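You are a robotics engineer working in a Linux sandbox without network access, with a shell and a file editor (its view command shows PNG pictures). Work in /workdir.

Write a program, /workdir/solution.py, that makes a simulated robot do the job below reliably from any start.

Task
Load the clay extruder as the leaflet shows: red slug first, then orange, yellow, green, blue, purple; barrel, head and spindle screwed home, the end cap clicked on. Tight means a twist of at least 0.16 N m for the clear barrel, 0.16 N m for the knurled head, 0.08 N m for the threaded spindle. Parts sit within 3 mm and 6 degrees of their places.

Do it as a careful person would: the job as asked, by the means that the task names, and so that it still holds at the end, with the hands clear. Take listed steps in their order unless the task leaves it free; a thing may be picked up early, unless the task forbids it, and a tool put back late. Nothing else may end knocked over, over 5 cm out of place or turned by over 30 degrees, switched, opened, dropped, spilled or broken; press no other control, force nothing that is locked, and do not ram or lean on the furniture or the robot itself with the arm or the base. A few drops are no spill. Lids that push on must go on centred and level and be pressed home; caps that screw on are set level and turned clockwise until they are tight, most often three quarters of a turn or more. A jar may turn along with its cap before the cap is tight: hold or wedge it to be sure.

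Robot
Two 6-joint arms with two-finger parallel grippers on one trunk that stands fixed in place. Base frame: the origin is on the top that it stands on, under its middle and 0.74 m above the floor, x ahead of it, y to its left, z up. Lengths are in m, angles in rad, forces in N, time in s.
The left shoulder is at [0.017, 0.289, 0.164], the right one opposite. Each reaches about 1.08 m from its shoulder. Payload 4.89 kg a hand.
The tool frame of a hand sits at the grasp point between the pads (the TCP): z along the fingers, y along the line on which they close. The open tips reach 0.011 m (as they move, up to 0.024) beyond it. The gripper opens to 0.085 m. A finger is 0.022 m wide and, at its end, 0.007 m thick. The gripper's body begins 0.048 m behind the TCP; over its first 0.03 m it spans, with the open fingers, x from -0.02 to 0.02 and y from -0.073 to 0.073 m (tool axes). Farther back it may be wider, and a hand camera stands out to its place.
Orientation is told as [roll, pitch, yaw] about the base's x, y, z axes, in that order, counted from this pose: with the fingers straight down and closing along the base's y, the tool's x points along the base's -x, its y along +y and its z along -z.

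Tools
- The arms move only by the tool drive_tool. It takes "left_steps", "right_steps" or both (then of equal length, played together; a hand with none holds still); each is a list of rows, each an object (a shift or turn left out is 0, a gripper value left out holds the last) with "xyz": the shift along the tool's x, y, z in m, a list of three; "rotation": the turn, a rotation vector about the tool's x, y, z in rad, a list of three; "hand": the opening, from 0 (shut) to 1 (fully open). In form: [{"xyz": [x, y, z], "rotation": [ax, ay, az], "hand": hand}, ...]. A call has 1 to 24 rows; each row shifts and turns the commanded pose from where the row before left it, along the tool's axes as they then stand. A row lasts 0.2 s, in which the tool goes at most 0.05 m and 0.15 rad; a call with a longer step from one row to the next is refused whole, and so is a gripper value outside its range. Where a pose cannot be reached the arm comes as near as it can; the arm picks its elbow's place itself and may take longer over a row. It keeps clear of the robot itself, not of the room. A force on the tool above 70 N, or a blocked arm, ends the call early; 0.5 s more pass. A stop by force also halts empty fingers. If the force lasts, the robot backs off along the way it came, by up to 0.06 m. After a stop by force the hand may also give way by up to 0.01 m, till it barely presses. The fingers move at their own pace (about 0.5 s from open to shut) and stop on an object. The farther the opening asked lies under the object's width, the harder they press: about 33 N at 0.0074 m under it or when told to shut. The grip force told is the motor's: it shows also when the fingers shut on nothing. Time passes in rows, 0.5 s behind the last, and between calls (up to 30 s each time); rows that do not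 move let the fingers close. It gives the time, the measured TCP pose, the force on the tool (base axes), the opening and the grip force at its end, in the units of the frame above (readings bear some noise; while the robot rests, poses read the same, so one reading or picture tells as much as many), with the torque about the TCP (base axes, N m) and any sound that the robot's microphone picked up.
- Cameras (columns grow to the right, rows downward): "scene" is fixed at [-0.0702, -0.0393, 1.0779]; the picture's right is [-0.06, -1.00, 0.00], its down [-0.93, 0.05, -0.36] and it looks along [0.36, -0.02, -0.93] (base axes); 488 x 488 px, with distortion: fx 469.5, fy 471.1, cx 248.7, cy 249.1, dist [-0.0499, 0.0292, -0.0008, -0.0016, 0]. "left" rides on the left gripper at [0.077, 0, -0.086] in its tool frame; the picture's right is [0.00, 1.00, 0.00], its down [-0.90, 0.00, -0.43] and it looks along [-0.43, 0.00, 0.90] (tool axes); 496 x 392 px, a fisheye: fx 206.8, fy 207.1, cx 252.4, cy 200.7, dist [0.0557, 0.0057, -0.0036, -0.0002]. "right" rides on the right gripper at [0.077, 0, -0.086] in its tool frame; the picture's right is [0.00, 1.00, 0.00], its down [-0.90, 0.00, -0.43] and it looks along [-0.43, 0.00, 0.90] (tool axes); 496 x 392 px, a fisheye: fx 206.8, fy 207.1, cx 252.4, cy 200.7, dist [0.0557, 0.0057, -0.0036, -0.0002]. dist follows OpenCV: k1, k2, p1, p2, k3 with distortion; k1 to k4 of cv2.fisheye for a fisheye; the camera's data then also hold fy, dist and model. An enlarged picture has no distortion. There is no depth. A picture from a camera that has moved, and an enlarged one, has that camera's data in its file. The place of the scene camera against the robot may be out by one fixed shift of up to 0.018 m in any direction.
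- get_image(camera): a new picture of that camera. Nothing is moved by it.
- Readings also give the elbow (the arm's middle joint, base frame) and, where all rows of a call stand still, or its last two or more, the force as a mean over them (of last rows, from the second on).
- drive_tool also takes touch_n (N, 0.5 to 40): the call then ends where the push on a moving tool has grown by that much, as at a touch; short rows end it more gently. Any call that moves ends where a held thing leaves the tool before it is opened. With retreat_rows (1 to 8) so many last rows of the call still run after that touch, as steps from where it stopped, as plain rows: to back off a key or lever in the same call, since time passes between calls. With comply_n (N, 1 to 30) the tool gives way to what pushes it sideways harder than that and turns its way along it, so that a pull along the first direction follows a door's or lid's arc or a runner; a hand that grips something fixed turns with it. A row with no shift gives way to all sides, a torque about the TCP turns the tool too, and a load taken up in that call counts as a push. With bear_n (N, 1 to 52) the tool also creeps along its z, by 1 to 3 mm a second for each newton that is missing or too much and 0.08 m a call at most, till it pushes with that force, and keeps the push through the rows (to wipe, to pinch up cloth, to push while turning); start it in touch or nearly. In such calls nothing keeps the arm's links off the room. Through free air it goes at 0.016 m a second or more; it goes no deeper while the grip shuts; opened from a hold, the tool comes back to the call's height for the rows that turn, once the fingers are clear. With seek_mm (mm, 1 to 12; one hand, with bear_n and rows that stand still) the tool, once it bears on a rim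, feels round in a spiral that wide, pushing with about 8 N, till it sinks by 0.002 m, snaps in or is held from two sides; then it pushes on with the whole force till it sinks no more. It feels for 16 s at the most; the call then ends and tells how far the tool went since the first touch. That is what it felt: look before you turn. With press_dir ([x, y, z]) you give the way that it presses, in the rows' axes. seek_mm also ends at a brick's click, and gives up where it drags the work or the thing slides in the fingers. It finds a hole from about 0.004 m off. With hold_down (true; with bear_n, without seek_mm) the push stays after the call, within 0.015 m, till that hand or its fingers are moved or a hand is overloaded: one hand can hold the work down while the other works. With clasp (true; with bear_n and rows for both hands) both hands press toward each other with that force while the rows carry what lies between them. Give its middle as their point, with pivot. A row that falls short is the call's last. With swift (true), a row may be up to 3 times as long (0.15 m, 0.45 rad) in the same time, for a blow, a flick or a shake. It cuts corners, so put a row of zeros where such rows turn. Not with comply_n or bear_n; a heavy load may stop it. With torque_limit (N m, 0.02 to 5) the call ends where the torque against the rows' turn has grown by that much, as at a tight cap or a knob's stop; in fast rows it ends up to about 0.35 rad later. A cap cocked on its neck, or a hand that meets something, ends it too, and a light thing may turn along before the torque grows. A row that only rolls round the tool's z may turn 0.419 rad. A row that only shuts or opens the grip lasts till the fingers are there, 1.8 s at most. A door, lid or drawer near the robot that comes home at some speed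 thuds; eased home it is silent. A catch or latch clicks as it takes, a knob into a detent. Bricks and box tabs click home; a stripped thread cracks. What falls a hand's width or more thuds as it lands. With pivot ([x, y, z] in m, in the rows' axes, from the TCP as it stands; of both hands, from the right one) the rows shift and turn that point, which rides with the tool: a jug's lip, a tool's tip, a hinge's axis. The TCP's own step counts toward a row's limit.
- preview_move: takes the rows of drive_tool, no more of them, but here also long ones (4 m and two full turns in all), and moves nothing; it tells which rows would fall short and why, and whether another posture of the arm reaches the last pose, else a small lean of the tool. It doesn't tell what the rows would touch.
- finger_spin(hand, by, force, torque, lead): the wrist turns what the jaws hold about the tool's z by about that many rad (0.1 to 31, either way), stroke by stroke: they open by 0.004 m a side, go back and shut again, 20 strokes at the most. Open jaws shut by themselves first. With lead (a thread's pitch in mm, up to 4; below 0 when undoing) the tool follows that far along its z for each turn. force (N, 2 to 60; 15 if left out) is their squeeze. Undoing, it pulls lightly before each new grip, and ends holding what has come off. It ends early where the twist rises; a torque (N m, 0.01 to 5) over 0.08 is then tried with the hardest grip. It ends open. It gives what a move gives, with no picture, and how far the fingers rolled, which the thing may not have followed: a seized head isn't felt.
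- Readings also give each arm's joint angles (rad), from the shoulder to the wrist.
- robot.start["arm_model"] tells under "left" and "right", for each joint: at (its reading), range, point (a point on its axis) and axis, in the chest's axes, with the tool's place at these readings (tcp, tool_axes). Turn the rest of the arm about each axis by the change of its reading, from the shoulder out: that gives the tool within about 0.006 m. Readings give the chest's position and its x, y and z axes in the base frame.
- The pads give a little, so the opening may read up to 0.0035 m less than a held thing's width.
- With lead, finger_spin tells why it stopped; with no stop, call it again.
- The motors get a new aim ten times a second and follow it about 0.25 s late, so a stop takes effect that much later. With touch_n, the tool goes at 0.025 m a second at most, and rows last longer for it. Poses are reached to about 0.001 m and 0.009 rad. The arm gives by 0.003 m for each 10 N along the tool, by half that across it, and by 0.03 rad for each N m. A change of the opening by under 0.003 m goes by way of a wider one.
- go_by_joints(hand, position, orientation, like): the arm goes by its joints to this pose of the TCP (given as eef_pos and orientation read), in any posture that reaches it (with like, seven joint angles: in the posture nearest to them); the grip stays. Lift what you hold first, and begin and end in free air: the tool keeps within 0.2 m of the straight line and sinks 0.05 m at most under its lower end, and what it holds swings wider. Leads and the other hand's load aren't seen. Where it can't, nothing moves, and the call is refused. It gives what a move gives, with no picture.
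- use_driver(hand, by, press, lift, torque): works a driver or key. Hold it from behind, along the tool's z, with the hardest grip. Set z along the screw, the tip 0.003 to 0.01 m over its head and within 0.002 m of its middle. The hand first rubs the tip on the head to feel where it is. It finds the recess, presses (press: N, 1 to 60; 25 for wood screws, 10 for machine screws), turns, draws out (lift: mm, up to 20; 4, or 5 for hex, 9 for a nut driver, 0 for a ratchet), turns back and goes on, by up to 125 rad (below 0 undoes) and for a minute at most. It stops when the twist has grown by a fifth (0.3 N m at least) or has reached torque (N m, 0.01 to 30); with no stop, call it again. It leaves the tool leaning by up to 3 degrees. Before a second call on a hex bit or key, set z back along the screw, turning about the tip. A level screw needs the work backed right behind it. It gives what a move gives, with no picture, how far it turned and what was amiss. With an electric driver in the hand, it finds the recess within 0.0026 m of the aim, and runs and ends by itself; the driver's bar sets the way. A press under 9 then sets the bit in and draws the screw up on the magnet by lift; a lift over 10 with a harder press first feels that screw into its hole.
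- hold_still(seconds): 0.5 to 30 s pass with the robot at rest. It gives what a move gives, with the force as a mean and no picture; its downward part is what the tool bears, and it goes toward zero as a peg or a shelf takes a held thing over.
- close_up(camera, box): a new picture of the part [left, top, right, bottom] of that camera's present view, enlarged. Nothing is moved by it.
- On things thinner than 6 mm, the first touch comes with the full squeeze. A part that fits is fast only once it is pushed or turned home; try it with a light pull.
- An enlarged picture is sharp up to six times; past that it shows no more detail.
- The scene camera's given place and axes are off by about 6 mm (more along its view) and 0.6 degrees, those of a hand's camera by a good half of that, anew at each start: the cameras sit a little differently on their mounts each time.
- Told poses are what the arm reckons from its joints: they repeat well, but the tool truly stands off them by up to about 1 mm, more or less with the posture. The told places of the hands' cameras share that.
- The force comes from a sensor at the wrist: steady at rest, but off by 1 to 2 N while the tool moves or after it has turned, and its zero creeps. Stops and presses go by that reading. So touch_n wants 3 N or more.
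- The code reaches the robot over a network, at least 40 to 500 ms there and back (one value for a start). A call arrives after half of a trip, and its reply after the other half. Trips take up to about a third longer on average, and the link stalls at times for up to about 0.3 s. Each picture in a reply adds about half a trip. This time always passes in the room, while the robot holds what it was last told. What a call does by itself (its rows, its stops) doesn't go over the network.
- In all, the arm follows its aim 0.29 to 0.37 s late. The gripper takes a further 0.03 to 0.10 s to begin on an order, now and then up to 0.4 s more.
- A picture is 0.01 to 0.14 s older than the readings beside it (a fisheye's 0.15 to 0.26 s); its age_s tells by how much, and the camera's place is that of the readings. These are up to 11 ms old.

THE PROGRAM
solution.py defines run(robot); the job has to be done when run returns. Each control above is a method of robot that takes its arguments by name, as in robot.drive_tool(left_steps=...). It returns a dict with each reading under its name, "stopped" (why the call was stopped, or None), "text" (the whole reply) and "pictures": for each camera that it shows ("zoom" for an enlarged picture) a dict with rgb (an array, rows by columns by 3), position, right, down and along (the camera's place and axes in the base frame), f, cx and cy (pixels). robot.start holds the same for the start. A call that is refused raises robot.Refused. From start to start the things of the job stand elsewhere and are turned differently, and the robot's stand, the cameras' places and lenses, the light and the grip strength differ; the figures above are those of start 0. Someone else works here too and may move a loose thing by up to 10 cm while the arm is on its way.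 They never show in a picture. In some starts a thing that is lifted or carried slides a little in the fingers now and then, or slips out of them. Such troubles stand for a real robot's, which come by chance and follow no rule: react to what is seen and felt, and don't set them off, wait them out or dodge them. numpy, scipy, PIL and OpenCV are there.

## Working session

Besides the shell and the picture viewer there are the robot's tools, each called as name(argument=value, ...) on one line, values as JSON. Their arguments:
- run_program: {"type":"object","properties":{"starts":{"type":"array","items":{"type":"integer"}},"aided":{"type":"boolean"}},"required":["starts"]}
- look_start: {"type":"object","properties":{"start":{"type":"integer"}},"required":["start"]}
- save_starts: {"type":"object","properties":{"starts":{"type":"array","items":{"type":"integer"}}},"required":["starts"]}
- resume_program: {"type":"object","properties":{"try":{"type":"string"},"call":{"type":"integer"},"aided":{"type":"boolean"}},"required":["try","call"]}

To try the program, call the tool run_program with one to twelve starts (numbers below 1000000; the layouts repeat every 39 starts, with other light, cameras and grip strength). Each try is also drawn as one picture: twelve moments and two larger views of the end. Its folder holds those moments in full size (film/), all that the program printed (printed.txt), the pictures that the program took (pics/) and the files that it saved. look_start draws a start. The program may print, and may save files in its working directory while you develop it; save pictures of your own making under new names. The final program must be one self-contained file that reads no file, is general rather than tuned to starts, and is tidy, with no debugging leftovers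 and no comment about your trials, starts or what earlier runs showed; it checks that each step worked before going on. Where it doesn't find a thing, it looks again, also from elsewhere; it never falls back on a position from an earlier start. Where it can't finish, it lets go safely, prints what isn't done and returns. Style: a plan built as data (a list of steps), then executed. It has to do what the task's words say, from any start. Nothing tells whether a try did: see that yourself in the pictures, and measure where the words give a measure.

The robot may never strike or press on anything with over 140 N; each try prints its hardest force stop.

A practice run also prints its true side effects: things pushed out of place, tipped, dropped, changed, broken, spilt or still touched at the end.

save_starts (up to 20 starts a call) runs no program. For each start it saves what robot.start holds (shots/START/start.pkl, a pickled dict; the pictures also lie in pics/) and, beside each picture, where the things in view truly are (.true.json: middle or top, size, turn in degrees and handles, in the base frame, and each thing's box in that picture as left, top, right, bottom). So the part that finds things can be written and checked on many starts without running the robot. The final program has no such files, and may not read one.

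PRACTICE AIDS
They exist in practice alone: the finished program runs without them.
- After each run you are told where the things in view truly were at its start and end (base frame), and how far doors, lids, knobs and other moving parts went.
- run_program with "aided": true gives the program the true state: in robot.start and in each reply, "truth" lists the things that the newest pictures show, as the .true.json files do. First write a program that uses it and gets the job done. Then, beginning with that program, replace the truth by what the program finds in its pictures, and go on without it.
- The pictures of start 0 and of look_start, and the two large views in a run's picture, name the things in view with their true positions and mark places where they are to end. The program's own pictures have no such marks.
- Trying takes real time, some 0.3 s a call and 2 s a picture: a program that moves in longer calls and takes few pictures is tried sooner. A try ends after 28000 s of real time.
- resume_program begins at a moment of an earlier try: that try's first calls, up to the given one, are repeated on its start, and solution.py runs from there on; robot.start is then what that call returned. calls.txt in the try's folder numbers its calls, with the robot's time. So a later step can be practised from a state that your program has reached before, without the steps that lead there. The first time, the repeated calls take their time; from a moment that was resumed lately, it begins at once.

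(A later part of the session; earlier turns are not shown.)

```bash
cd /workdir && cat build.sh && wc -l src/*.py
```

```text
#!/bin/bash
cd /workdir; cat src/k0.py src/kp.py src/k1.py src/k2.py src/k3.py src/k4.py $(ls src/k5.py src/k6.py 2>/dev/null) "$@" > solution.py; python3 -m py_compile solution.py && rm -rf __pycache__
  163 src/k0.py
  206 src/k1.py
   84 src/k2.py
  246 src/k3.py
  148 src/k4.py
  332 src/k5.py
  209 src/k6.py
  111 src/kp.py
 1499 total
```

```bash
cd /workdir && cat src/k0*.py src/kp*.py src/k1*.py
```

```text
"""Loads the clay extruder with the right arm, guided by the camera on its hand and by touch.

The parts are all round, so each is found by fitting its outline to pictures from two sides. Every move through
the room is checked against a model of the arm and of what has been seen. `make_plan` lists the steps, `Fitter`
carries them out and checks them, and a step that goes wrong is started afresh.
"""
import re
from contextlib import contextmanager, suppress
from itertools import cycle, islice
from typing import NamedTuple

import cv2
import numpy as np
from scipy.optimize import least_squares
from scipy.spatial.transform import Rotation

UP = np.array([0.0, 0.0, 1.0])
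FINGERS_DOWN = np.diag([-1.0, 1.0, -1.0])
MAX_OPENING = 0.085
CAMERA_IN_TOOL = np.array([0.077, 0.0, -0.086])
YAWS = np.radians(np.arange(-180, 180, 15))


def unit(v):
    return v / np.linalg.norm(v, axis=-1, keepdims=True)


def turn(vector):
    return Rotation.from_rotvec(vector).as_matrix()


def tool_axes(yaw, lean=0.0):
    """Fingers down, leant toward the camera's side by `lean`, then turned about the vertical by `yaw`."""
    return turn(np.multiply.outer(yaw, UP)) @ FINGERS_DOWN @ turn(np.multiply.outer(lean, [0.0, 1.0, 0.0]))


def grid(*values):
    return [axis.ravel() for axis in np.meshgrid(*values)]


def tip_reach(opening):
    return float(np.interp(opening, [0.0, 0.022, 0.038, 0.055, 0.085], [0.024, 0.024, 0.0228, 0.0202, 0.011]))


def hand_spheres(opening):
    """Spheres (x, y, z, radius; tool frame) that cover the gripper and its camera."""
    side, tip = opening / 2, tip_reach(opening)
    finger = [(x, side + 0.004, tip - 0.004, 0.004) for x in (-0.0075, 0.0, 0.0075)]
    finger += [(x, side + 0.006, tip - 0.013, 0.006) for x in (-0.006, 0.006)]
    finger += [(x, side + 0.008, tip - 0.026, 0.008) for x in (-0.005, 0.005)]
    finger += [(0.0, side + 0.014, tip - 0.041, 0.014), (0.0, side + 0.018, tip - 0.056, 0.018),
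               (0.0, 0.046, -0.062, 0.021), (0.0, 0.048, -0.085, 0.022)]
    body = [(0.0, 0.0, -0.072, 0.026), (0.0, 0.0, -0.105, 0.041), (0.0, 0.0, -0.13, 0.042),
            (-0.028, 0.0, -0.094, 0.033), (0.05, 0.0, -0.115, 0.026), (0.08, 0.0, -0.097, 0.028)]
    return np.array(finger + [(x, -y, z, r) for x, y, z, r in finger] + body)


class Chain:
    """Closed-form kinematics of one arm. The left arm is the mirror image of the right one."""

    UPPER, FORE, SHOULDER, ELBOW, OFFSET, WRIST, TOOL = 0.425, 0.392, 0.138, 0.007, 0.134, 0.1, 0.242

    def __init__(self, hand, start):
        model = start['arm_model'][hand]
        self.mirror = np.array([1.0, 1.0 if hand == 'right' else -1.0, 1.0])
        self.base = np.add(model['point'][0], start['chest position'])
        self.limits = np.delete(np.array(model['range']), 2, 0)

    def frames(self, q):
        q = np.atleast_2d(q)
        sin, cos = (lambda a: np.sin(a)[:, None]), (lambda a: np.cos(a)[:, None])
        ahead = cos(q[:, 0]) * [1, 0, 0] + sin(q[:, 0]) * [0, 1, 0]
        across = np.cross(UP, ahead)
        fore, pitch = q[:, 1] + q[:, 2], q[:, 1] + q[:, 2] - q[:, 3]
        elbow = self.ELBOW * across + self.UPPER * (sin(q[:, 1]) * ahead + cos(q[:, 1]) * UP)
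        wrist1 = elbow + self.FORE * (sin(fore) * ahead + cos(fore) * UP)
        wrist2 = wrist1 + (self.OFFSET - self.ELBOW) * across
        link = cos(pitch) * ahead - sin(pitch) * UP
        wrist3 = wrist2 + self.WRIST * link
        z = cos(q[:, 4]) * across - sin(q[:, 4]) * np.cross(link, across)
        x = -cos(q[:, 5]) * link - sin(q[:, 5]) * np.cross(z, link)
        axes = np.stack([x, np.cross(z, x), z], -1) * np.outer(self.mirror, self.mirror)
        points = np.stack([elbow, wrist1, wrist2, wrist3, wrist3 + self.TOOL * z]) * self.mirror + self.base
        return points, across * self.mirror, axes

    def forward(self, q):
        points, _, axes = self.frames(q)
        return points[-1], axes

    def inverse(self, p, axes):
        """Joint angles with the elbow up; NaN where the pose is out of reach."""
        axes = np.reshape(axes, (-1, 3, 3)) * np.outer(self.mirror, self.mirror)
        x, z = axes[..., 0], axes[..., 2]
        dot = lambda a, b: (a * b).sum(-1)
        wrist3 = (np.atleast_2d(p) - self.base) * self.mirror - self.TOOL * z
        with np.errstate(invalid='ignore', divide='ignore'):
            q0 = np.arctan2(wrist3[:, 1], wrist3[:, 0]) - np.arcsin(self.OFFSET / np.hypot(*wrist3[:, :2].T))
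            q0 = (q0 + np.pi) % (2 * np.pi) - np.pi
            ahead = np.stack([np.cos(q0), np.sin(q0), 0 * q0], -1)
            across = np.cross(UP, ahead)
            q4 = np.arccos(dot(z, across))
            pitch = np.arctan2(-dot(z, ahead), -z[..., 2])
            link = np.cos(pitch)[:, None] * ahead - np.sin(pitch)[:, None] * UP
            wrist2 = wrist3 - self.WRIST * link
            out, up = dot(wrist2, ahead), wrist2[:, 2]
            q2 = np.arccos((out ** 2 + up ** 2 - self.UPPER ** 2 - self.FORE ** 2) / (2 * self.UPPER * self.FORE))
            q1 = np.arctan2(out, up) - np.arctan2(self.FORE * np.sin(q2), self.UPPER + self.FORE * np.cos(q2))
            q5 = np.arctan2(-dot(x, np.cross(z, link)), -dot(x, link))
        return np.stack([q0, q1, q2, q1 + q2 - pitch, q4, q5], -1)

    def allows(self, q, spare=0.08):
        inside = ((q > self.limits[:, 0] + spare) & (q < self.limits[:, 1] - spare)).all(-1)
        return inside & (q[..., 2] > 0.35) & (np.sin(q[..., 4]) > 0.35)

    def spheres(self, q, tool):
        """The links as spheres: those up to the elbow, the forearm's, and those from the wrist on."""
        (elbow, wrist1, wrist2, wrist3, tcp), across, axes = self.frames(q)
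        base = np.broadcast_to(self.base, elbow.shape)
        z, shoulder = axes[..., 2], self.SHOULDER * across

        def row(a, b, count, radius):
            centres = a[:, None] + (b - a)[:, None] * np.linspace(0, 1, count)[:, None]
            return np.concatenate([centres, np.full(centres.shape[:2] + (1,), radius)], -1)

        root = [row(base - 0.15 * UP, base - 0.12 * UP, 2, 0.075), row(base - 0.06 * UP, base + 0.03 * UP, 3, 0.062),
                row(base + 0.4 * shoulder, base + 1.15 * shoulder, 4, 0.063),
                row(base + shoulder, elbow + shoulder, 10, 0.054), row(elbow, elbow + 1.1 * shoulder, 4, 0.062)]
        held = np.einsum('nij,kj->nki', axes, tool[:, :3]) + tcp[:, None]
        end = [row(wrist1 - 0.02 * across, wrist2, 5, 0.044), row(wrist2 + 0.2 * (wrist2 - wrist3), wrist3, 4, 0.044),
               row(wrist3 - 0.025 * z, wrist3 + 0.085 * z, 4, 0.044),
               np.concatenate([held, np.broadcast_to(tool[:, 3:], held.shape[:2] + (1,))], -1)]
        return np.concatenate(root, 1), row(elbow, wrist1 + 0.02 * (wrist1 - elbow), 11, 0.06), np.concatenate(end, 1)


def gap_between(a, b):
    """Smallest gap between two sets of spheres, pose by pose."""
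    distance = np.linalg.norm(a[..., :, None, :3] - b[..., None, :, :3], axis=-1)
    return (distance - a[..., :, None, 3] - b[..., None, :, 3]).min((-1, -2))


def box_distance(points, centre, half, yaw=0.0):
    outside = np.abs((points - centre) @ turn(UP * yaw)) - half
    return np.linalg.norm(np.maximum(outside, 0), axis=-1) + np.minimum(outside.max(-1), 0)


def corner_distance(out, up):
    return np.hypot(np.maximum(out, 0), np.maximum(up, 0)) + np.minimum(np.maximum(out, up), 0)


def post_distance(points, xy, radius, top):
    return corner_distance(np.linalg.norm(points[..., :2] - xy[:2], axis=-1) - radius, points[..., 2] - top)


def ball_distance(points, balls):
    return np.min([np.linalg.norm(points - ball[:3], axis=-1) - ball[3] for ball in balls], 0)


def trunk_distance(points):
    mast = unit(np.array([-0.22, 0.0, 1.0]))
    offset = points - 0.1 * UP
    to_mast = np.linalg.norm(offset - np.maximum(offset @ mast, 0)[..., None] * mast, axis=-1) - 0.02
    return np.minimum.reduce([to_mast, post_distance(points, np.zeros(2), 0.051, 0.09),
                              box_distance(points, [-0.018, 0.0, 0.097], [0.096, 0.03, 0.013])])


FACE, BORE, SIDE = range(3)
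LEVEL = np.radians(9)
LYING = -tool_axes(*grid(np.radians(np.arange(0, 360, 5)), [1.57]))[..., 2]
LEANING = -tool_axes(*grid(YAWS[::2], [0.4, 0.7, 1.1]))[..., 2]
COLOURS = {'grey': (0.0, 0.0), 'wood': (0.15, -0.26), 'brass': (0.22, -0.86), 'red': (0.9, -0.02),
           'orange': (0.58, -0.55), 'yellow': (0.15, -0.98), 'green': (-0.52, -0.32), 'teal': (-0.7, 0.04),
           'blue': (-0.3, 0.51), 'purple': (0.36, 0.63)}


class Pose(NamedTuple):
    """Where a round part is: the middle of its top face, and its axis from foot to top."""
    face: np.ndarray
    axis: np.ndarray

    @property
    def tilt(self):
        return float(np.arccos(np.clip(self.axis[2], -1, 1)))


class Part(NamedTuple):
    """A round part, as sections (radius, from, to), with the radii of the `bores` in its face and in its foot.

    Heights count from the top face of the first section, which is the one that is gripped, `grip` deep.
    """
    name: str
    colour: str
    body: tuple
    bores: tuple = (0.0, 0.0)
    grip: float = 0.006
    metal: bool = False
    bevel: float = 0.0

    @property
    def radius(self):
        return self.body[0][0]

    @property
    def height(self):
        return -min(low for _, low, _ in self.body)

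    @property
    def top(self):
        return max(high for _, _, high in self.body)

    @property
    def gape(self):
        """The opening with which the fingers go round it."""
        return 2 * self.radius + 0.016

    @property
    def slender(self):
        return self.height > 0.05

    @property
    def reversible(self):
        return self.bores[0] == self.bores[1] and not self.slender

    @property
    def extent(self):
        return float(np.hypot(self.height, self.radius))

    def drop(self, axis):
        """How far its lowest point lies under the middle of its face."""
        rise = axis[..., 2]
        flat = np.sqrt(np.maximum(1 - rise ** 2, 0))
        return np.max([radius * flat - np.minimum(low * rise, high * rise) for radius, low, high in self.body], 0)

    def resting(self, near, axis):
        """The pose with this axis that rests on the same ground as an upright one with its face at `near`."""
        return Pose(near + [*(axis[:2] * self.height / 2), self.drop(axis) - self.height], axis)

    def standing(self, pose):
        """Where its face would be if it stood upright on the same ground."""
        return 2 * pose.face - self.resting(pose.face, pose.axis).face

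    def flipped(self, pose):
        return Pose(pose.face - self.height * pose.axis, -pose.axis)

    def readings(self, pose):
        """The pose, and its mirror image where a lying part may as well be taken by its other end."""
        return [pose, self.flipped(pose)] if self.reversible and pose.axis[2] < 0.35 else [pose]

    def middle(self, pose):
        return pose.face - pose.axis * self.height / 2

    def distance(self, pose, points):
        up = (points - pose.face) @ pose.axis
        out = np.sqrt(np.maximum(((points - pose.face) ** 2).sum(-1) - up ** 2, 0))
        return np.min([corner_distance(out - radius, np.maximum(up - high, low - up))
                       for radius, low, high in self.body], 0)


def slug(colour):
    return Part(colour + ' slug', colour, ((0.0105, -0.012, 0.0),), bevel=0.0015)


SOCKET = Part('socket', 'grey', ((0.015, -0.012, 0.0),), (0.0115, 0.0), metal=True)
DIE = Part('die', 'brass', ((0.0108, -0.011, 0.0),), (0.00485, 0.00485), 0.0065, metal=True)
RING = Part('seal ring', 'grey', ((0.01425, -0.008, 0.0),), (0.01125, 0.01125), 0.0055)
BARREL = Part('barrel', 'grey', ((0.014, -0.011, 0.0), (0.0118, -0.087, -0.011), (0.019, -0.111, -0.087)),
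              (0.01125, 0.0), 0.028, metal=True)
SLUGS = [slug(colour) for colour in ('red', 'orange', 'yellow', 'green', 'blue', 'purple')]
PISTON = Part('piston', 'grey', ((0.0109, -0.015, 0.0), (0.011, -0.0087, -0.0063)), grip=0.005)
HEAD = Part('head', 'grey', ((0.01875, -0.022, 0.0),), (0.0045, 0.015), 0.017, metal=True)
SPINDLE = Part('spindle', 'grey', ((0.011, -0.01, 0.0), (0.004, 0.0, 0.021), (0.004, -0.082, -0.01)), grip=0.011,
               metal=True)
WHEEL = Part('hand wheel', 'grey', ((0.027, -0.012, 0.0),), (0.00475, 0.00475), 0.008)
CAP = Part('end cap', 'teal', ((0.009, -0.015, 0.0),), (0.0, 0.0044), 0.01, bevel=0.002)
PARTS = [DIE, RING, BARREL, *SLUGS, PISTON, HEAD, SPINDLE, WHEEL, CAP]


class Trouble(Exception):
    """A step did not go as it should; it may be worth another attempt."""


class Room:
    """What the arm keeps clear of, as named distance functions."""

    def __init__(self):
        self.solids = {'table': lambda points: points[..., 2] + 0.0005,
                       'trunk': lambda points: trunk_distance(points) - 0.004}

    def distance(self, points, ignore=()):
        return np.min([solid(points) for name, solid in self.solids.items() if name not in ignore], 0)


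class Arm:
    """One arm: its commanded pose, collision-checked moves and the gripper."""

    def __init__(self, robot, hand, room):
        self.robot, self.hand, self.room = robot, hand, room
        self.chain = Chain(hand, robot.start)
        self.reading = robot.start
        self.aim = self.pose
        self.load = np.zeros((0, 4))
        self.sounds = ''

    @property
    def pose(self):
        axes = Rotation.from_euler('xyz', self.reading[self.hand + '_orientation']).as_matrix() @ FINGERS_DOWN
        return np.array(self.reading[self.hand + '_eef_pos']), axes

    @property
    def opening(self):
        return self.reading[self.hand + '_opening']

    @property
    def joints(self):
        return self.chain.inverse(*self.aim)[0]

    def shape(self):
        return np.vstack([hand_spheres(self.opening), self.load])

    def clearance(self, q, tool=None, ignore=()):
        """The room to spare at each of these joint angles; negative where they will not do."""
        q = np.atleast_2d(q)
        spare = np.full(len(q), -1.0)
        allowed = self.chain.allows(q)
        if allowed.any():
            root, fore, end = self.chain.spheres(q[allowed], self.shape() if tool is None else tool)
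            own = end[:, :13 + len(hand_spheres(0.0))]
            moving = np.concatenate([root[:, 5:], fore, end], 1)
            moving[:, :root.shape[1] - 5 + fore.shape[1] + 13, 3] += 0.012
            spare[allowed] = np.minimum.reduce([
                (self.room.distance(moving[..., :3], ignore) - moving[..., 3]).min(1),
                gap_between(own, root[:, :19]) - 0.031, gap_between(end, root[:, :19]),
                gap_between(own[:, 9:], fore) - 0.01])
        return spare

    def line(self, start, goal, count=None):
        """Joint angles along the straight line between two poses."""
        swing = Rotation.from_matrix(start[1].T @ goal[1]).as_rotvec()
        count = count or int(max(np.linalg.norm(goal[0] - start[0]) / 0.012, np.linalg.norm(swing) / 0.06)) + 2
        share = np.linspace(0, 1, count)[:, None]
        q = self.chain.inverse(start[0] + share * (goal[0] - start[0]), start[1] @ turn(share * swing))
        return q if np.abs(np.diff(q, axis=0)).max() < 1.0 else q * np.nan

    def route(self, start, goal, tool=None, ignore=()):
        """Legs of joint angles that lead clear of everything from one pose to another, or None."""
        def sweep(a, b):
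            qa, qb = self.chain.inverse(*a)[0], self.chain.inverse(*b)[0]
            return np.linspace(qa, qb, int(np.nan_to_num(np.abs(qb - qa).max()) / 0.025) + 2)

        def raised(pose, height):
            return np.array([pose[0][0], pose[0][1], max(pose[0][2], height)]), pose[1]

        def backed(pose, way):
            return pose[0] - way * pose[1][:, 2], pose[1]

        def options():
            yield [self.line(start, goal)]
            yield [sweep(start, goal)]
            lowest = min(start[0][2], goal[0][2])
            for height in lowest + np.arange(0.03, 0.4, 0.04):
                a, b = raised(start, height), raised(goal, height)
                for middle in (self.line, sweep):
                    yield [self.line(start, a), middle(a, b), self.line(b, goal)]
            for way in (0.0, 0.04, 0.09, 0.15):
                a, b = backed(start, way), backed(goal, way)
                yield [self.line(start, a), sweep(a, b), self.line(b, goal)]
                for place in ([0.3, -0.2, 0.34], [0.25, 0.0, 0.4], [0.38, -0.45, 0.34]):
                    for yaw in (0.0, 1.5, -1.5):
                        via = (np.array(place) * self.chain.mirror, tool_axes(yaw))
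                        yield [self.line(start, a), sweep(a, via), sweep(via, b), self.line(b, goal)]

        ends = self.clearance(np.vstack([self.chain.inverse(*start), self.chain.inverse(*goal)]), tool, ignore)
        if ends[1] < -0.002:
            return None
        for legs in options():
            legs = [leg for leg in legs if not np.abs(leg[0] - leg[-1]).max() < 1e-6] or legs[:1]
            q = np.vstack(legs)
            if np.isnan(q).any():
                continue
            places = self.chain.forward(q)[0]
            gone, left = (np.linalg.norm(places - pose[0], axis=1) for pose in (start, goal))
            needed = np.minimum(np.minimum(ends[0] + 0.04 * gone, ends[1] + 0.04 * left), 0.015) - 0.003
            if (self.clearance(q, tool, ignore) >= needed).all():
                return legs
        return None

    def ranked(self, places, axes, cost, spare):
        """The poses that have room to spare, as (cost, index), the best first."""
        effort = np.abs(self.chain.inverse(places, axes) - self.joints) @ [0.1, 0.1, 0.1, 0.1, 0.1, 0.04]
        cost = np.where(spare > 0, cost + np.nan_to_num(effort) - 40 * np.minimum(spare, 0.015), np.inf)
        return [(cost[i], i) for i in np.argsort(cost)[:25] if np.isfinite(cost[i])]

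    def call(self, tool, **arguments):
        """Calls one of the robot's controls that gives readings."""
        try:
            self.reading = getattr(self.robot, tool)(**arguments)
        except self.robot.Refused as refusal:
            self.aim = self.pose
            raise Trouble(f'the robot refused: {refusal}') from None
        self.sounds += ' '.join(re.findall(r'heard:.*', self.reading['text']))
        if 'left the tool' in self.reading['text']:
            self.aim = self.pose
            raise Trouble('it slipped out of the fingers')
        return self.reading

    def rows(self, rows, **options):
        return self.call('drive_tool', **{self.hand + '_steps': rows}, **options)

    def drive(self, places, axes, **options):
        """Drives through these poses, one a row. Tells whether the last was reached without a stop."""
        for first in range(0, len(places), 24):
            rows, origin = [], self.aim[0]
            for place, frame in zip(places[first:first + 24], axes[first:first + 24]):
                rows.append({'xyz': (self.aim[1].T @ (place - self.aim[0])).tolist(),
                             'rotation': Rotation.from_matrix(self.aim[1].T @ frame).as_rotvec().tolist()})
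                self.aim = (place, frame)
            reply = self.rows(rows, **options)
            if reply['stopped'] and "on the row's line" in reply['text'] and np.linalg.norm(self.aim[0] - origin) > 0:
                way = unit(self.aim[0] - origin)
                self.aim = (origin + way * ((self.pose[0] - origin) @ way), self.aim[1])
                return False
            astray = Rotation.from_matrix(self.aim[1].T @ self.pose[1]).magnitude()
            if reply['stopped'] or np.linalg.norm(self.pose[0] - self.aim[0]) > 0.005 or astray > 0.04:
                self.aim = self.pose
                return False
        return True

    def shift(self, place, axes=None, stride=0.02, **options):
        """A straight, unchecked move, for short ways."""
        axes = self.aim[1] if axes is None else axes
        swing = Rotation.from_matrix(self.aim[1].T @ axes).as_rotvec()
        count = int(max(np.linalg.norm(place - self.aim[0]) / stride, np.linalg.norm(swing) / 0.1)) + 1
        share = np.linspace(0, 1, count + 1)[1:, None]
        return self.drive(self.aim[0] + share * (place - self.aim[0]), self.aim[1] @ turn(share * swing), **options)

    def follow(self, q):
        """Drives along a leg of joint angles, easing in and out."""
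        places, axes = self.chain.forward(q)
        turned = Rotation.from_matrix(np.swapaxes(axes[:-1], 1, 2) @ axes[1:]).magnitude()
        effort = np.max([np.linalg.norm(np.diff(places, axis=0), axis=1) / 0.036, turned / 0.125,
                         np.abs(np.diff(q, axis=0)).max(1) / 0.16], 0)
        effort = np.r_[0, np.cumsum(effort + 1e-9)]
        count = int(effort[-1]) + 1
        pace = np.r_[0.5, np.ones(count - 1), 0.5] if count > 1 else np.ones(1)
        marks = np.cumsum(pace) / pace.sum() * effort[-1]
        return self.drive(*self.chain.forward(np.stack([np.interp(marks, effort, angle) for angle in q.T], 1)))

    def travel(self, place, axes, ignore=()):
        legs = self.route(self.aim, (np.asarray(place, float), axes), ignore=ignore)
        if legs is None:
            raise Trouble('no clear way for the arm')
        for leg in legs:
            if not self.follow(leg):
                raise Trouble('the arm stopped on its way')

    def settle(self, within=0.0007):
        """In free air: takes out what is left between the wanted and the measured pose."""
        wanted = self.aim
        for _ in range(3):
            place, axes = self.pose
            offset, swing = wanted[0] - place, Rotation.from_matrix(axes.T @ wanted[1]).as_rotvec()
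            if np.linalg.norm(offset) < within and np.linalg.norm(swing) < 0.011:
                break
            share = 1.0 if np.linalg.norm(offset) > 0.002 else 0.6
            self.aim = (wanted[0] - share * offset, wanted[1] @ turn(-swing * (np.linalg.norm(swing) > 0.011)))
            self.shift(*wanted)

    def grip(self, width):
        self.rows([{'hand': float(np.clip(width / MAX_OPENING, 0, 1))}])
        return self.opening

    def seek(self, force, reach_mm):
        """Presses straight down and feels round for a hole."""
        self.rows([{}] * 3, bear_n=force, seek_mm=reach_mm, press_dir=(-UP @ self.aim[1]).tolist())
        self.aim = self.pose

    def spin(self, by, pitch, torque):
        """Turns what is held along its thread. Gives how far the fingers rolled, and whether it got that tight."""
        text = self.call('finger_spin', hand=self.hand, by=by, force=20, torque=torque, lead=1000 * pitch)['text']
        self.aim = self.pose
        return float(re.search(r'fingers rolled: (\S+)', text)[1]), 'rose to the torque' in text
```

```bash
cd /workdir && cat src/k2.py src/k3.py
```

```text
def camera_axes(picture):
    return np.array([picture[way] for way in ('right', 'down', 'along')])


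class View:
    """An enlarged picture of a hand camera, with its pose corrected for how the camera sits on its mount."""

    def __init__(self, picture, told, mount, cast):
        red, green, blue = np.moveaxis(np.log(cv2.GaussianBlur(np.float32(picture['rgb']), (0, 0), 1.0) + 15), -1, 0)
        self.tones = np.dstack([(red + green + blue) / 3, red - green, blue - green]) - cast
        self.focal, self.middle = picture['f'], np.array([picture['cx'], picture['cy']])
        self.told = told
        self.correct(mount)

    def correct(self, mount):
        self.position = self.told[0] + mount[:3] @ self.told[1]
        self.axes = turn(mount[3:]).T @ self.told[1]

    def project(self, points):
        seen = (points - self.position) @ self.axes.T
        return self.middle + self.focal * seen[..., :2] / np.maximum(seen[..., 2:], 1e-3)

    def rays(self, pixels):
        flat = (pixels - self.middle) / self.focal
        return unit(np.concatenate([flat, np.ones(flat.shape[:-1] + (1,))], -1) @ self.axes)

    def sample(self, image, points):
        """The image's values where these points (rows by columns) appear; NaN outside the picture."""
        pixels = self.project(points).astype(np.float32)
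        return cv2.remap(image, pixels, None, cv2.INTER_LINEAR, borderValue=(np.nan,) * 4)


class Eye:
    """The camera on an arm's hand."""

    def __init__(self, arm):
        self.arm, self.mount, self.cast = arm, np.zeros(6), np.zeros(3, np.float32)
        self.lens = arm.robot.get_image(camera=arm.hand)['pictures'][arm.hand]
        self.axes_in_tool = camera_axes(self.lens) @ arm.pose[1]

    def shoot(self, target, span):
        """An enlarged picture of what lies within `span` of the target."""
        self.arm.call('hold_still', seconds=0.5)
        place, axes = self.arm.pose
        seen = self.axes_in_tool @ ((target - place) @ axes - CAMERA_IN_TOOL)
        angle = np.arctan2(np.hypot(*seen[:2]), seen[2])
        bent = angle * (1 + self.lens['dist'][0] * angle ** 2)
        middle = np.array([self.lens['cx'], self.lens['cy']]) + self.lens['f'] * bent * unit(seen[:2] + 1e-9)
        half = int(np.clip(self.lens['f'] * np.arctan(span / np.linalg.norm(seen)), 30, 150))
        column, row = np.clip(middle, half, np.array(self.lens['rgb'].shape[1::-1]) - half).astype(int).tolist()
        box = [column - half, row - half, column + half, row + half]
        picture = self.arm.robot.close_up(camera=self.arm.hand, box=box)['pictures']['zoom']
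        ways = camera_axes(picture)
        return View(picture, (place + ways.T @ self.axes_in_tool @ CAMERA_IN_TOOL, ways), self.mount, self.cast)

    def aim(self, target, distance, slant=0.0, yaw=None, ignore=(), shun=(), along=0 * UP):
        """Takes the camera to where it has a free view of the target, about `slant` off the vertical.

        It looks from another side than the views to `shun`, and as nearly `along` an axis as it can.
        """
        arm = self.arm
        slants = [-0.9, -0.65, -0.4, -0.2, 0.0, 0.2, 0.4] + [0.65, 0.9] * bool(along.any())
        yaws, slants, offs, farther = grid(YAWS, slants, [0.0, 0.2, 0.4], [1, 1.4])
        axes, sight = tool_axes(yaws, offs - slants), tool_axes(yaws, -slants)[..., 2]
        cameras = target - distance * farther[:, None] * sight
        places = cameras - axes @ CAMERA_IN_TOOL
        q = arm.chain.inverse(places, axes)
        spare = arm.clearance(q)
        way = target - np.linspace(0.02, distance, 14)[:, None] * sight[:, None]
        upper_arm = arm.chain.spheres(q, arm.load)[0]
        free = np.minimum(arm.room.distance(way, ('table', 'unseen', 'other things', *ignore)).min(1),
                          gap_between(np.insert(way, 3, 0.0, -1), upper_arm) - 0.08 * distance)
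        cost = 2 * np.abs(np.abs(slants) - slant) + 0.5 * np.abs(offs - slants) + farther
        cost += 100 * np.clip(0.014 - free, 0, None) - 6 * np.abs(sight @ along)
        if yaw is not None:
            cost += 1 - np.cos(yaws - yaw)
        for view in shun:
            cost += 10 * np.clip(0.35 - np.linalg.norm(unit(target - view.position) - sight, axis=1), 0, None)
        for _, i in arm.ranked(places, axes, cost, spare):
            if arm.route(arm.aim, (places[i], axes[i])):
                return arm.travel(places[i], axes[i])
        raise Trouble('no place to look from')


def likeness(view, colour):
    """How well each pixel has this colour, from 0 to 1."""
    tint, wanted = view.tones[..., 1:], np.array(COLOURS[colour])
    strength = np.clip(tint @ wanted / (wanted @ wanted + 1e-6), 0.75, 1.7)
    off = np.linalg.norm(tint - strength[..., None] * wanted, axis=-1) / (0.1 + 0.08 * np.linalg.norm(wanted))
    return np.float32(1 / (1 + off ** 4))


def edge_tones(view, part):
    """The tones in which the part's outline stands out. A bevelled part is told by its colour alone."""
    if not part.bevel:
        return view.tones * np.float32([1.0, 1.3, 1.3])
    wanted, tint = np.array(COLOURS[part.colour]), view.tones[..., 1:]
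    return np.float32(np.dstack([0.05 * view.tones[..., 0], 1.5 * np.minimum(tint @ wanted / (wanted @ wanted), 0.7),
                                 0.5 * tint @ (unit(wanted)[::-1] * [1, -1])]))


def across(axis):
    first = unit(np.cross(axis, [1.0, 0.0, 0.0] if abs(axis[0]) < 0.8 else [0.0, 1.0, 0.0]))
    return np.array([first, np.cross(axis, first)])


def rim(pose, radius, height, count):
    angles = np.linspace(0, 2 * np.pi, count, endpoint=False)
    outward = np.stack([np.cos(angles), np.sin(angles)], 1) @ across(pose.axis)
    return pose.face + height * pose.axis + radius * outward, outward


def outline(part, pose, camera, whole=True):
    """The part's edges that show from the camera: points, tangents and kinds (FACE, BORE, SIDE).

    Of a bevelled part only the silhouette counts; unless `whole`, only the top face does.
    """
    found = []
    for radius, low, high in part.body if whole else part.body[:1]:
        for height, way in ((high - part.bevel, 1), (low + part.bevel, -1))[:1 + whole]:
            points, outward = rim(pose, radius, height, 48)
            sight = unit(camera - points)
            end, side = way * (sight @ pose.axis) > 0, (sight * outward).sum(1) > 0
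            shows = end ^ side if part.bevel and whole else end | side
            kind = FACE if part.bevel or (radius == part.radius and way * unit(camera - pose.face) @ pose.axis > 0.3) \
                else SIDE
            found.append((points[shows], np.cross(pose.axis, outward[shows]), kind))
        sight = camera - pose.face - (low + high) / 2 * pose.axis
        aside = np.linalg.norm(np.cross(pose.axis, sight))
        count = int(7 * min((high - low) / radius, 4) * aside / np.linalg.norm(sight))
        for way in (1, -1) if whole and count else ():
            heights = np.linspace(low, high, count + 2)[1:-1, None]
            points = pose.face + heights * pose.axis + way * radius * np.cross(pose.axis, sight) / aside
            found.append((points, np.tile(pose.axis, (count, 1)), FACE if part.bevel else SIDE))
    for bore, end in zip(part.bores, (pose, part.flipped(pose))):
        if bore and not part.bevel and unit(camera - end.face) @ end.axis > 0.3:
            points, outward = rim(end, bore, 0.0, 36)
            found.append((points, np.cross(end.axis, outward), BORE))
    points, tangents, kinds = zip(*found)
    points, kinds = np.vstack(points), np.repeat(kinds, [len(each) for each in points])
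    free = (part.distance(pose, points + 0.002 * unit(camera - points)) > -0.0002 - part.bevel) | part.slender
    return points[free], np.vstack(tangents)[free], kinds[free]


def edge_field(tones, step):
    """Per pixel, the direction of the edge there as a doubled angle, about 1 long on a clear edge."""
    tones = np.nan_to_num(cv2.GaussianBlur(tones, (0, 0), 0.8), nan=np.inf, posinf=np.inf)
    with np.errstate(invalid='ignore'):
        down, right = np.gradient(tones, axis=(0, 1))
        xx, yy, xy = (right * right).sum(2), (down * down).sum(2), (right * down).sum(2)
        field = np.dstack([xx - yy, 2 * xy]) / (xx + yy + step ** 2)[..., None]
    return np.nan_to_num(field, posinf=0, neginf=0).astype(np.float32)


def slide(image, kernel):
    return cv2.filter2D(image, -1, np.float32(kernel), borderType=cv2.BORDER_CONSTANT)


def search(view, part, near, reach, axes, whole=True):
    """Slides the part's outline over the view, level with `near`, for each axis. Gives (score, pose) for each."""
    step = 0.0007 if not (whole and part.slender) else 0.001
    half = int((reach + 0.008 + (0.7 * part.extent if whole and part.slender else 1.3 * part.radius)) / step)
    rows, columns = np.mgrid[-half:half + 1, -half:half + 1]
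    level = near + step * np.dstack([columns, rows, 0 * rows])
    field = edge_field(view.sample(edge_tones(view, part), level), 0.035)
    paint = np.nan_to_num(view.sample(likeness(view, part.colour), level))
    camera = view.position if whole else near + 0.4 * UP

    def flatten(points):
        sight = points - camera
        return (camera + sight * (near[2] - camera[2]) / sight[:, 2:] - near)[:, :2] / step

    found = []
    for axis in axes:
        pose = part.resting(near, axis)
        points, tangents, kinds = outline(part, pose, camera, whole)
        pixels = flatten(points)
        along = unit(flatten(points + 1e-4 * tangents) - pixels)
        size = int(np.abs(pixels).max()) + 7
        pixels = np.round(pixels + size).astype(int)
        normal = np.stack([along[:, 1] ** 2 - along[:, 0] ** 2, -2 * along[:, 0] * along[:, 1]], 1)
        weight = np.where(kinds == SIDE, 0.6, 1.0)[:, None]
        edges = np.zeros((2 * size + 1, 2 * size + 1, 2), np.float32)
        np.add.at(edges, (pixels[:, 1], pixels[:, 0]), normal * weight / weight.sum())
        patch = np.zeros(edges.shape[:2], np.uint8)
        stands = axis[2] > 0.99
        sections = [(part.radius, 0.0, 0.0)] if not whole or (part.metal and stands) else part.body
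        for radius, *heights in sections:
            ends = np.vstack([rim(pose, radius, end - part.bevel * np.sign(end + 1e-6), 24)[0] for end in heights])
            cv2.fillConvexPoly(patch, cv2.convexHull(np.round(flatten(ends) + size).astype(int)), 1)
        border = cv2.dilate(patch, np.ones((11, 11))) - cv2.dilate(patch, np.ones((3, 3)))
        if (kinds == BORE).any():
            cv2.fillConvexPoly(patch, cv2.convexHull(pixels[kinds == BORE]), 0)
        inside, outside = (slide(paint, mask / mask.sum()) for mask in (patch, border))
        lines = slide(field[..., 0], edges[..., 0]) + slide(field[..., 1], edges[..., 1])
        if part.colour != 'grey':
            score = 0.5 * (lines * inside + inside - outside)
        elif stands or not part.slender:
            score = lines * (0.4 + 0.6 * np.maximum(inside, 0.65 * (part.metal and not stands)))
        else:
            score = (lines + 0.6 * inside) * (1 - outside) ** 2
        score[np.maximum(np.abs(rows), np.abs(columns)) * step > reach] = 0
        for _ in range(1 if whole else 3):
            row, column = np.unravel_index(score.argmax(), score.shape)
            found.append((float(score[row, column]), Pose(pose.face + level[row, column] - near, axis)))
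            cv2.circle(score, (int(column), int(row)), int(part.radius / step), 0, -1)
    return found


def meeting_point(views, points):
    """Where the lines of sight to these points, one for each view, come nearest to one another."""
    sights = unit(np.array([point - view.position for view, point in zip(views, points)]))
    flat = np.eye(3) - sights[:, :, None] * sights[:, None]
    return np.linalg.solve(flat.sum(0) + 1e-4 * np.eye(3), np.einsum('nij,nj->i', flat, points) + 1e-4 * points[0])


def match(part, views, near, axes, reach, slack, whole=True):
    """The pose, with about one of these axes, that fits the views best, and how well it does (0 to 1)."""
    found = [search(view, part, near, reach, axes, whole)[:len(axes)] for view in views]
    scores, results = np.mean([[score for score, _ in each] for each in found], 0), []
    for i in np.argsort(-scores)[:4]:
        pose = Pose(meeting_point(views, np.array([each[i][1].face for each in found])), axes[i])
        pose, fits = refine(part, pose, views, slack, whole)
        score = scores[i]
        if len(axes) > 1:
            score = max(score, np.mean([search(view, part, part.standing(pose), 0.002, [pose.axis])[0][0]
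                                        for view in views]))
        fit = score if whole and part.slender else np.nanmean(fits[:, :3 if pose.tilt > 2 * LEVEL else 2])
        results.append((float(np.sqrt(max(score * fit, 0))), pose))
    return max(results, key=lambda each: each[0])


def measure(part, views, near, propped):
    """The part's pose from close views, with how well it fits them. It may stand or lie, and lean if `propped`."""
    slack = [0.003, 0.003, 0.004]
    ways_up = [part] if part.reversible or part.slender else [part, part._replace(bores=part.bores[::-1])]
    found = [match(each, views, near, [UP], 0.02, [*slack, 0.15 if propped else 0.03], not part.slender)
             for each in ways_up]
    if not any(quality > (0.8 if part.bevel else 0.68) and pose.tilt < LEVEL for quality, pose in found):
        for axes in [LYING] if part.slender else [LYING[::2], LEANING]:
            quality, pose = match(part, views, near, axes, 0.04 if part.slender else 0.02, [*slack, 0.15])
            found.append((quality - 0.15 * (pose.tilt < 1.2 and not propped), pose))
    return max(found, key=lambda each: each[0])


def righted(part, pose, view):
    """The pose or its mirror image, by which of the part's two bores a slanting view of one end shows."""
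    near = pose if (view.position - pose.face) @ pose.axis > 0 else part.flipped(pose)
    face, foot = (refine(Part('bore', 'grey', ((bore, 0.0, 0.0),)), near, [view], [0.001] * 4, False)[1][0, FACE]
                  if bore else 0.45 for bore in part.bores)
    return part.flipped(near) if foot > face else near


def find_edges(view, tones, points, tangents, band):
    """For each point of an outline: the strongest edge within `band` of it, its normal and how clear it is."""
    pixels = view.project(points)
    along = unit(view.project(points + 1e-4 * tangents) - pixels)
    normals = along[:, ::-1] * [1, -1]
    scale = view.focal / np.linalg.norm(points.mean(0) - view.position)
    offsets = np.linspace(-1, 1, 41) * (band + 0.0002) * scale
    strips = [pixels[:, None] + offsets[:, None] * normals[:, None] + aside * 0.0003 * scale * along[:, None]
              for aside in (-1, 0, 1)]
    strip = np.mean([cv2.remap(tones, np.float32(each), None, cv2.INTER_LINEAR, borderValue=(np.nan,) * 4)
                     for each in strips], 0)
    lag = int(np.clip(round(0.0002 * scale / (offsets[1] - offsets[0])), 1, 8))
    change = np.nan_to_num(np.linalg.norm(strip[:, 2 * lag:] - strip[:, :-2 * lag], axis=2))
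    offsets, each = offsets[lag:-lag], np.arange(len(points))
    best = np.clip((change * (1 - 0.4 * (offsets / offsets[-1]) ** 2)).argmax(1), 1, len(offsets) - 2)
    before, peak, after = (change[each, best + i] for i in (-1, 0, 1))
    finer = np.clip(0.5 * (after - before) / np.maximum(2 * peak - before - after, 1e-6), -1, 1)
    clear = peak ** 2 / (peak ** 2 + 0.08 ** 2) * (peak > 1.3 * np.median(change, axis=1))
    return pixels + (offsets[best] + finer * (offsets[1] - offsets[0]))[:, None] * normals, normals / scale, clear


def refine(part, pose, views, slack, whole=True, bands=(0.002, 0.001, 0.0007)):
    """Fits the part's outline to the views' edges. `slack` is how far the pose may be off in x, y, z and tilt.

    Gives the pose and, per view, the share of its face, bore and side edges that were found where they belong.
    """
    first, sideways, images = pose, across(pose.axis), [edge_tones(view, part) for view in views]
    spread = np.r_[slack, slack[-1], 0.0002, np.full(2 * len(views), 0.0003 * (len(views) > 1))]
    guess = np.zeros(len(spread))

    def gaps(x, pairs):
        x = x * spread
        swing = turn(x[3:5] @ sideways)
        for view, astray, (points, outward, _, edges, normals, _) in zip(views, x[6:].reshape(-1, 2), pairs):
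            moved = (points + x[5] * outward) @ swing.T + first.face + x[:3] + astray @ view.axes[:2]
            yield ((view.project(moved) - edges) * normals).sum(1)

    def misfit(x, pairs):
        off = np.concatenate(list(gaps(x, pairs))) / 0.00015
        weight = np.concatenate([pair[5] * np.where(pair[2] == SIDE, 0.3, 1.0) for pair in pairs])
        return np.r_[np.sign(off) * np.sqrt(0.2 * weight * np.log1p(off ** 2)), x]

    for band in bands:
        pairs, swing = [], turn(guess[3:5] * spread[3:5] @ sideways)
        for view, tones, astray in zip(views, images, (guess * spread)[6:].reshape(-1, 2)):
            points, tangents, kinds = outline(part, pose, view.position, whole)
            outward = np.cross(tangents, pose.axis) * (kinds == FACE)[:, None]
            pairs.append(((points - pose.face) @ swing, outward @ swing, kinds,
                          *find_edges(view, tones, points + astray @ view.axes[:2], tangents, band)))
        guess = least_squares(misfit, guess, args=(pairs,), method='lm').x
        pose = Pose(first.face + guess[:3] * spread[:3], turn(guess[3:5] * spread[3:5] @ sideways) @ first.axis)
    fits = [(np.abs(gap) < 0.0004) * pair[5] for gap, pair in zip(gaps(guess, pairs), pairs)]
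    return pose, np.array([[fit[pair[2] == kind].mean() if kind in pair[2] else np.nan for kind in (FACE, BORE, SIDE)]
                           for fit, pair in zip(fits, pairs)])


class Shape(NamedTuple):
    score: float
    cell: tuple
    yaw: float


def find_shape(layer, step, inside, outside, yaws):
    """The best place and yaw in a map for a shape: 1 within the `inside` boxes and 0 within the `outside` ones."""
    size = int(max(np.abs(box).max() for box in inside + outside) * 1.2 / step) + 4
    offsets = step * np.moveaxis(np.mgrid[-size:size + 1, -size:size + 1], 0, -1)
    found = []
    for yaw in yaws:
        local = offsets @ turn(UP * yaw)[:2, :2]
        masks = [np.any([((local >= box[0::2]) & (local <= box[1::2])).all(-1) for box in boxes], 0)
                 for boxes in (inside, outside)]
        score = cv2.filter2D(layer, -1, np.float32(masks[0] / masks[0].sum() - masks[1] / masks[1].sum()))
        cell = np.unravel_index(score.argmax(), score.shape)
        found.append(Shape(float(score[cell]), cell, yaw))
    return max(found)
```

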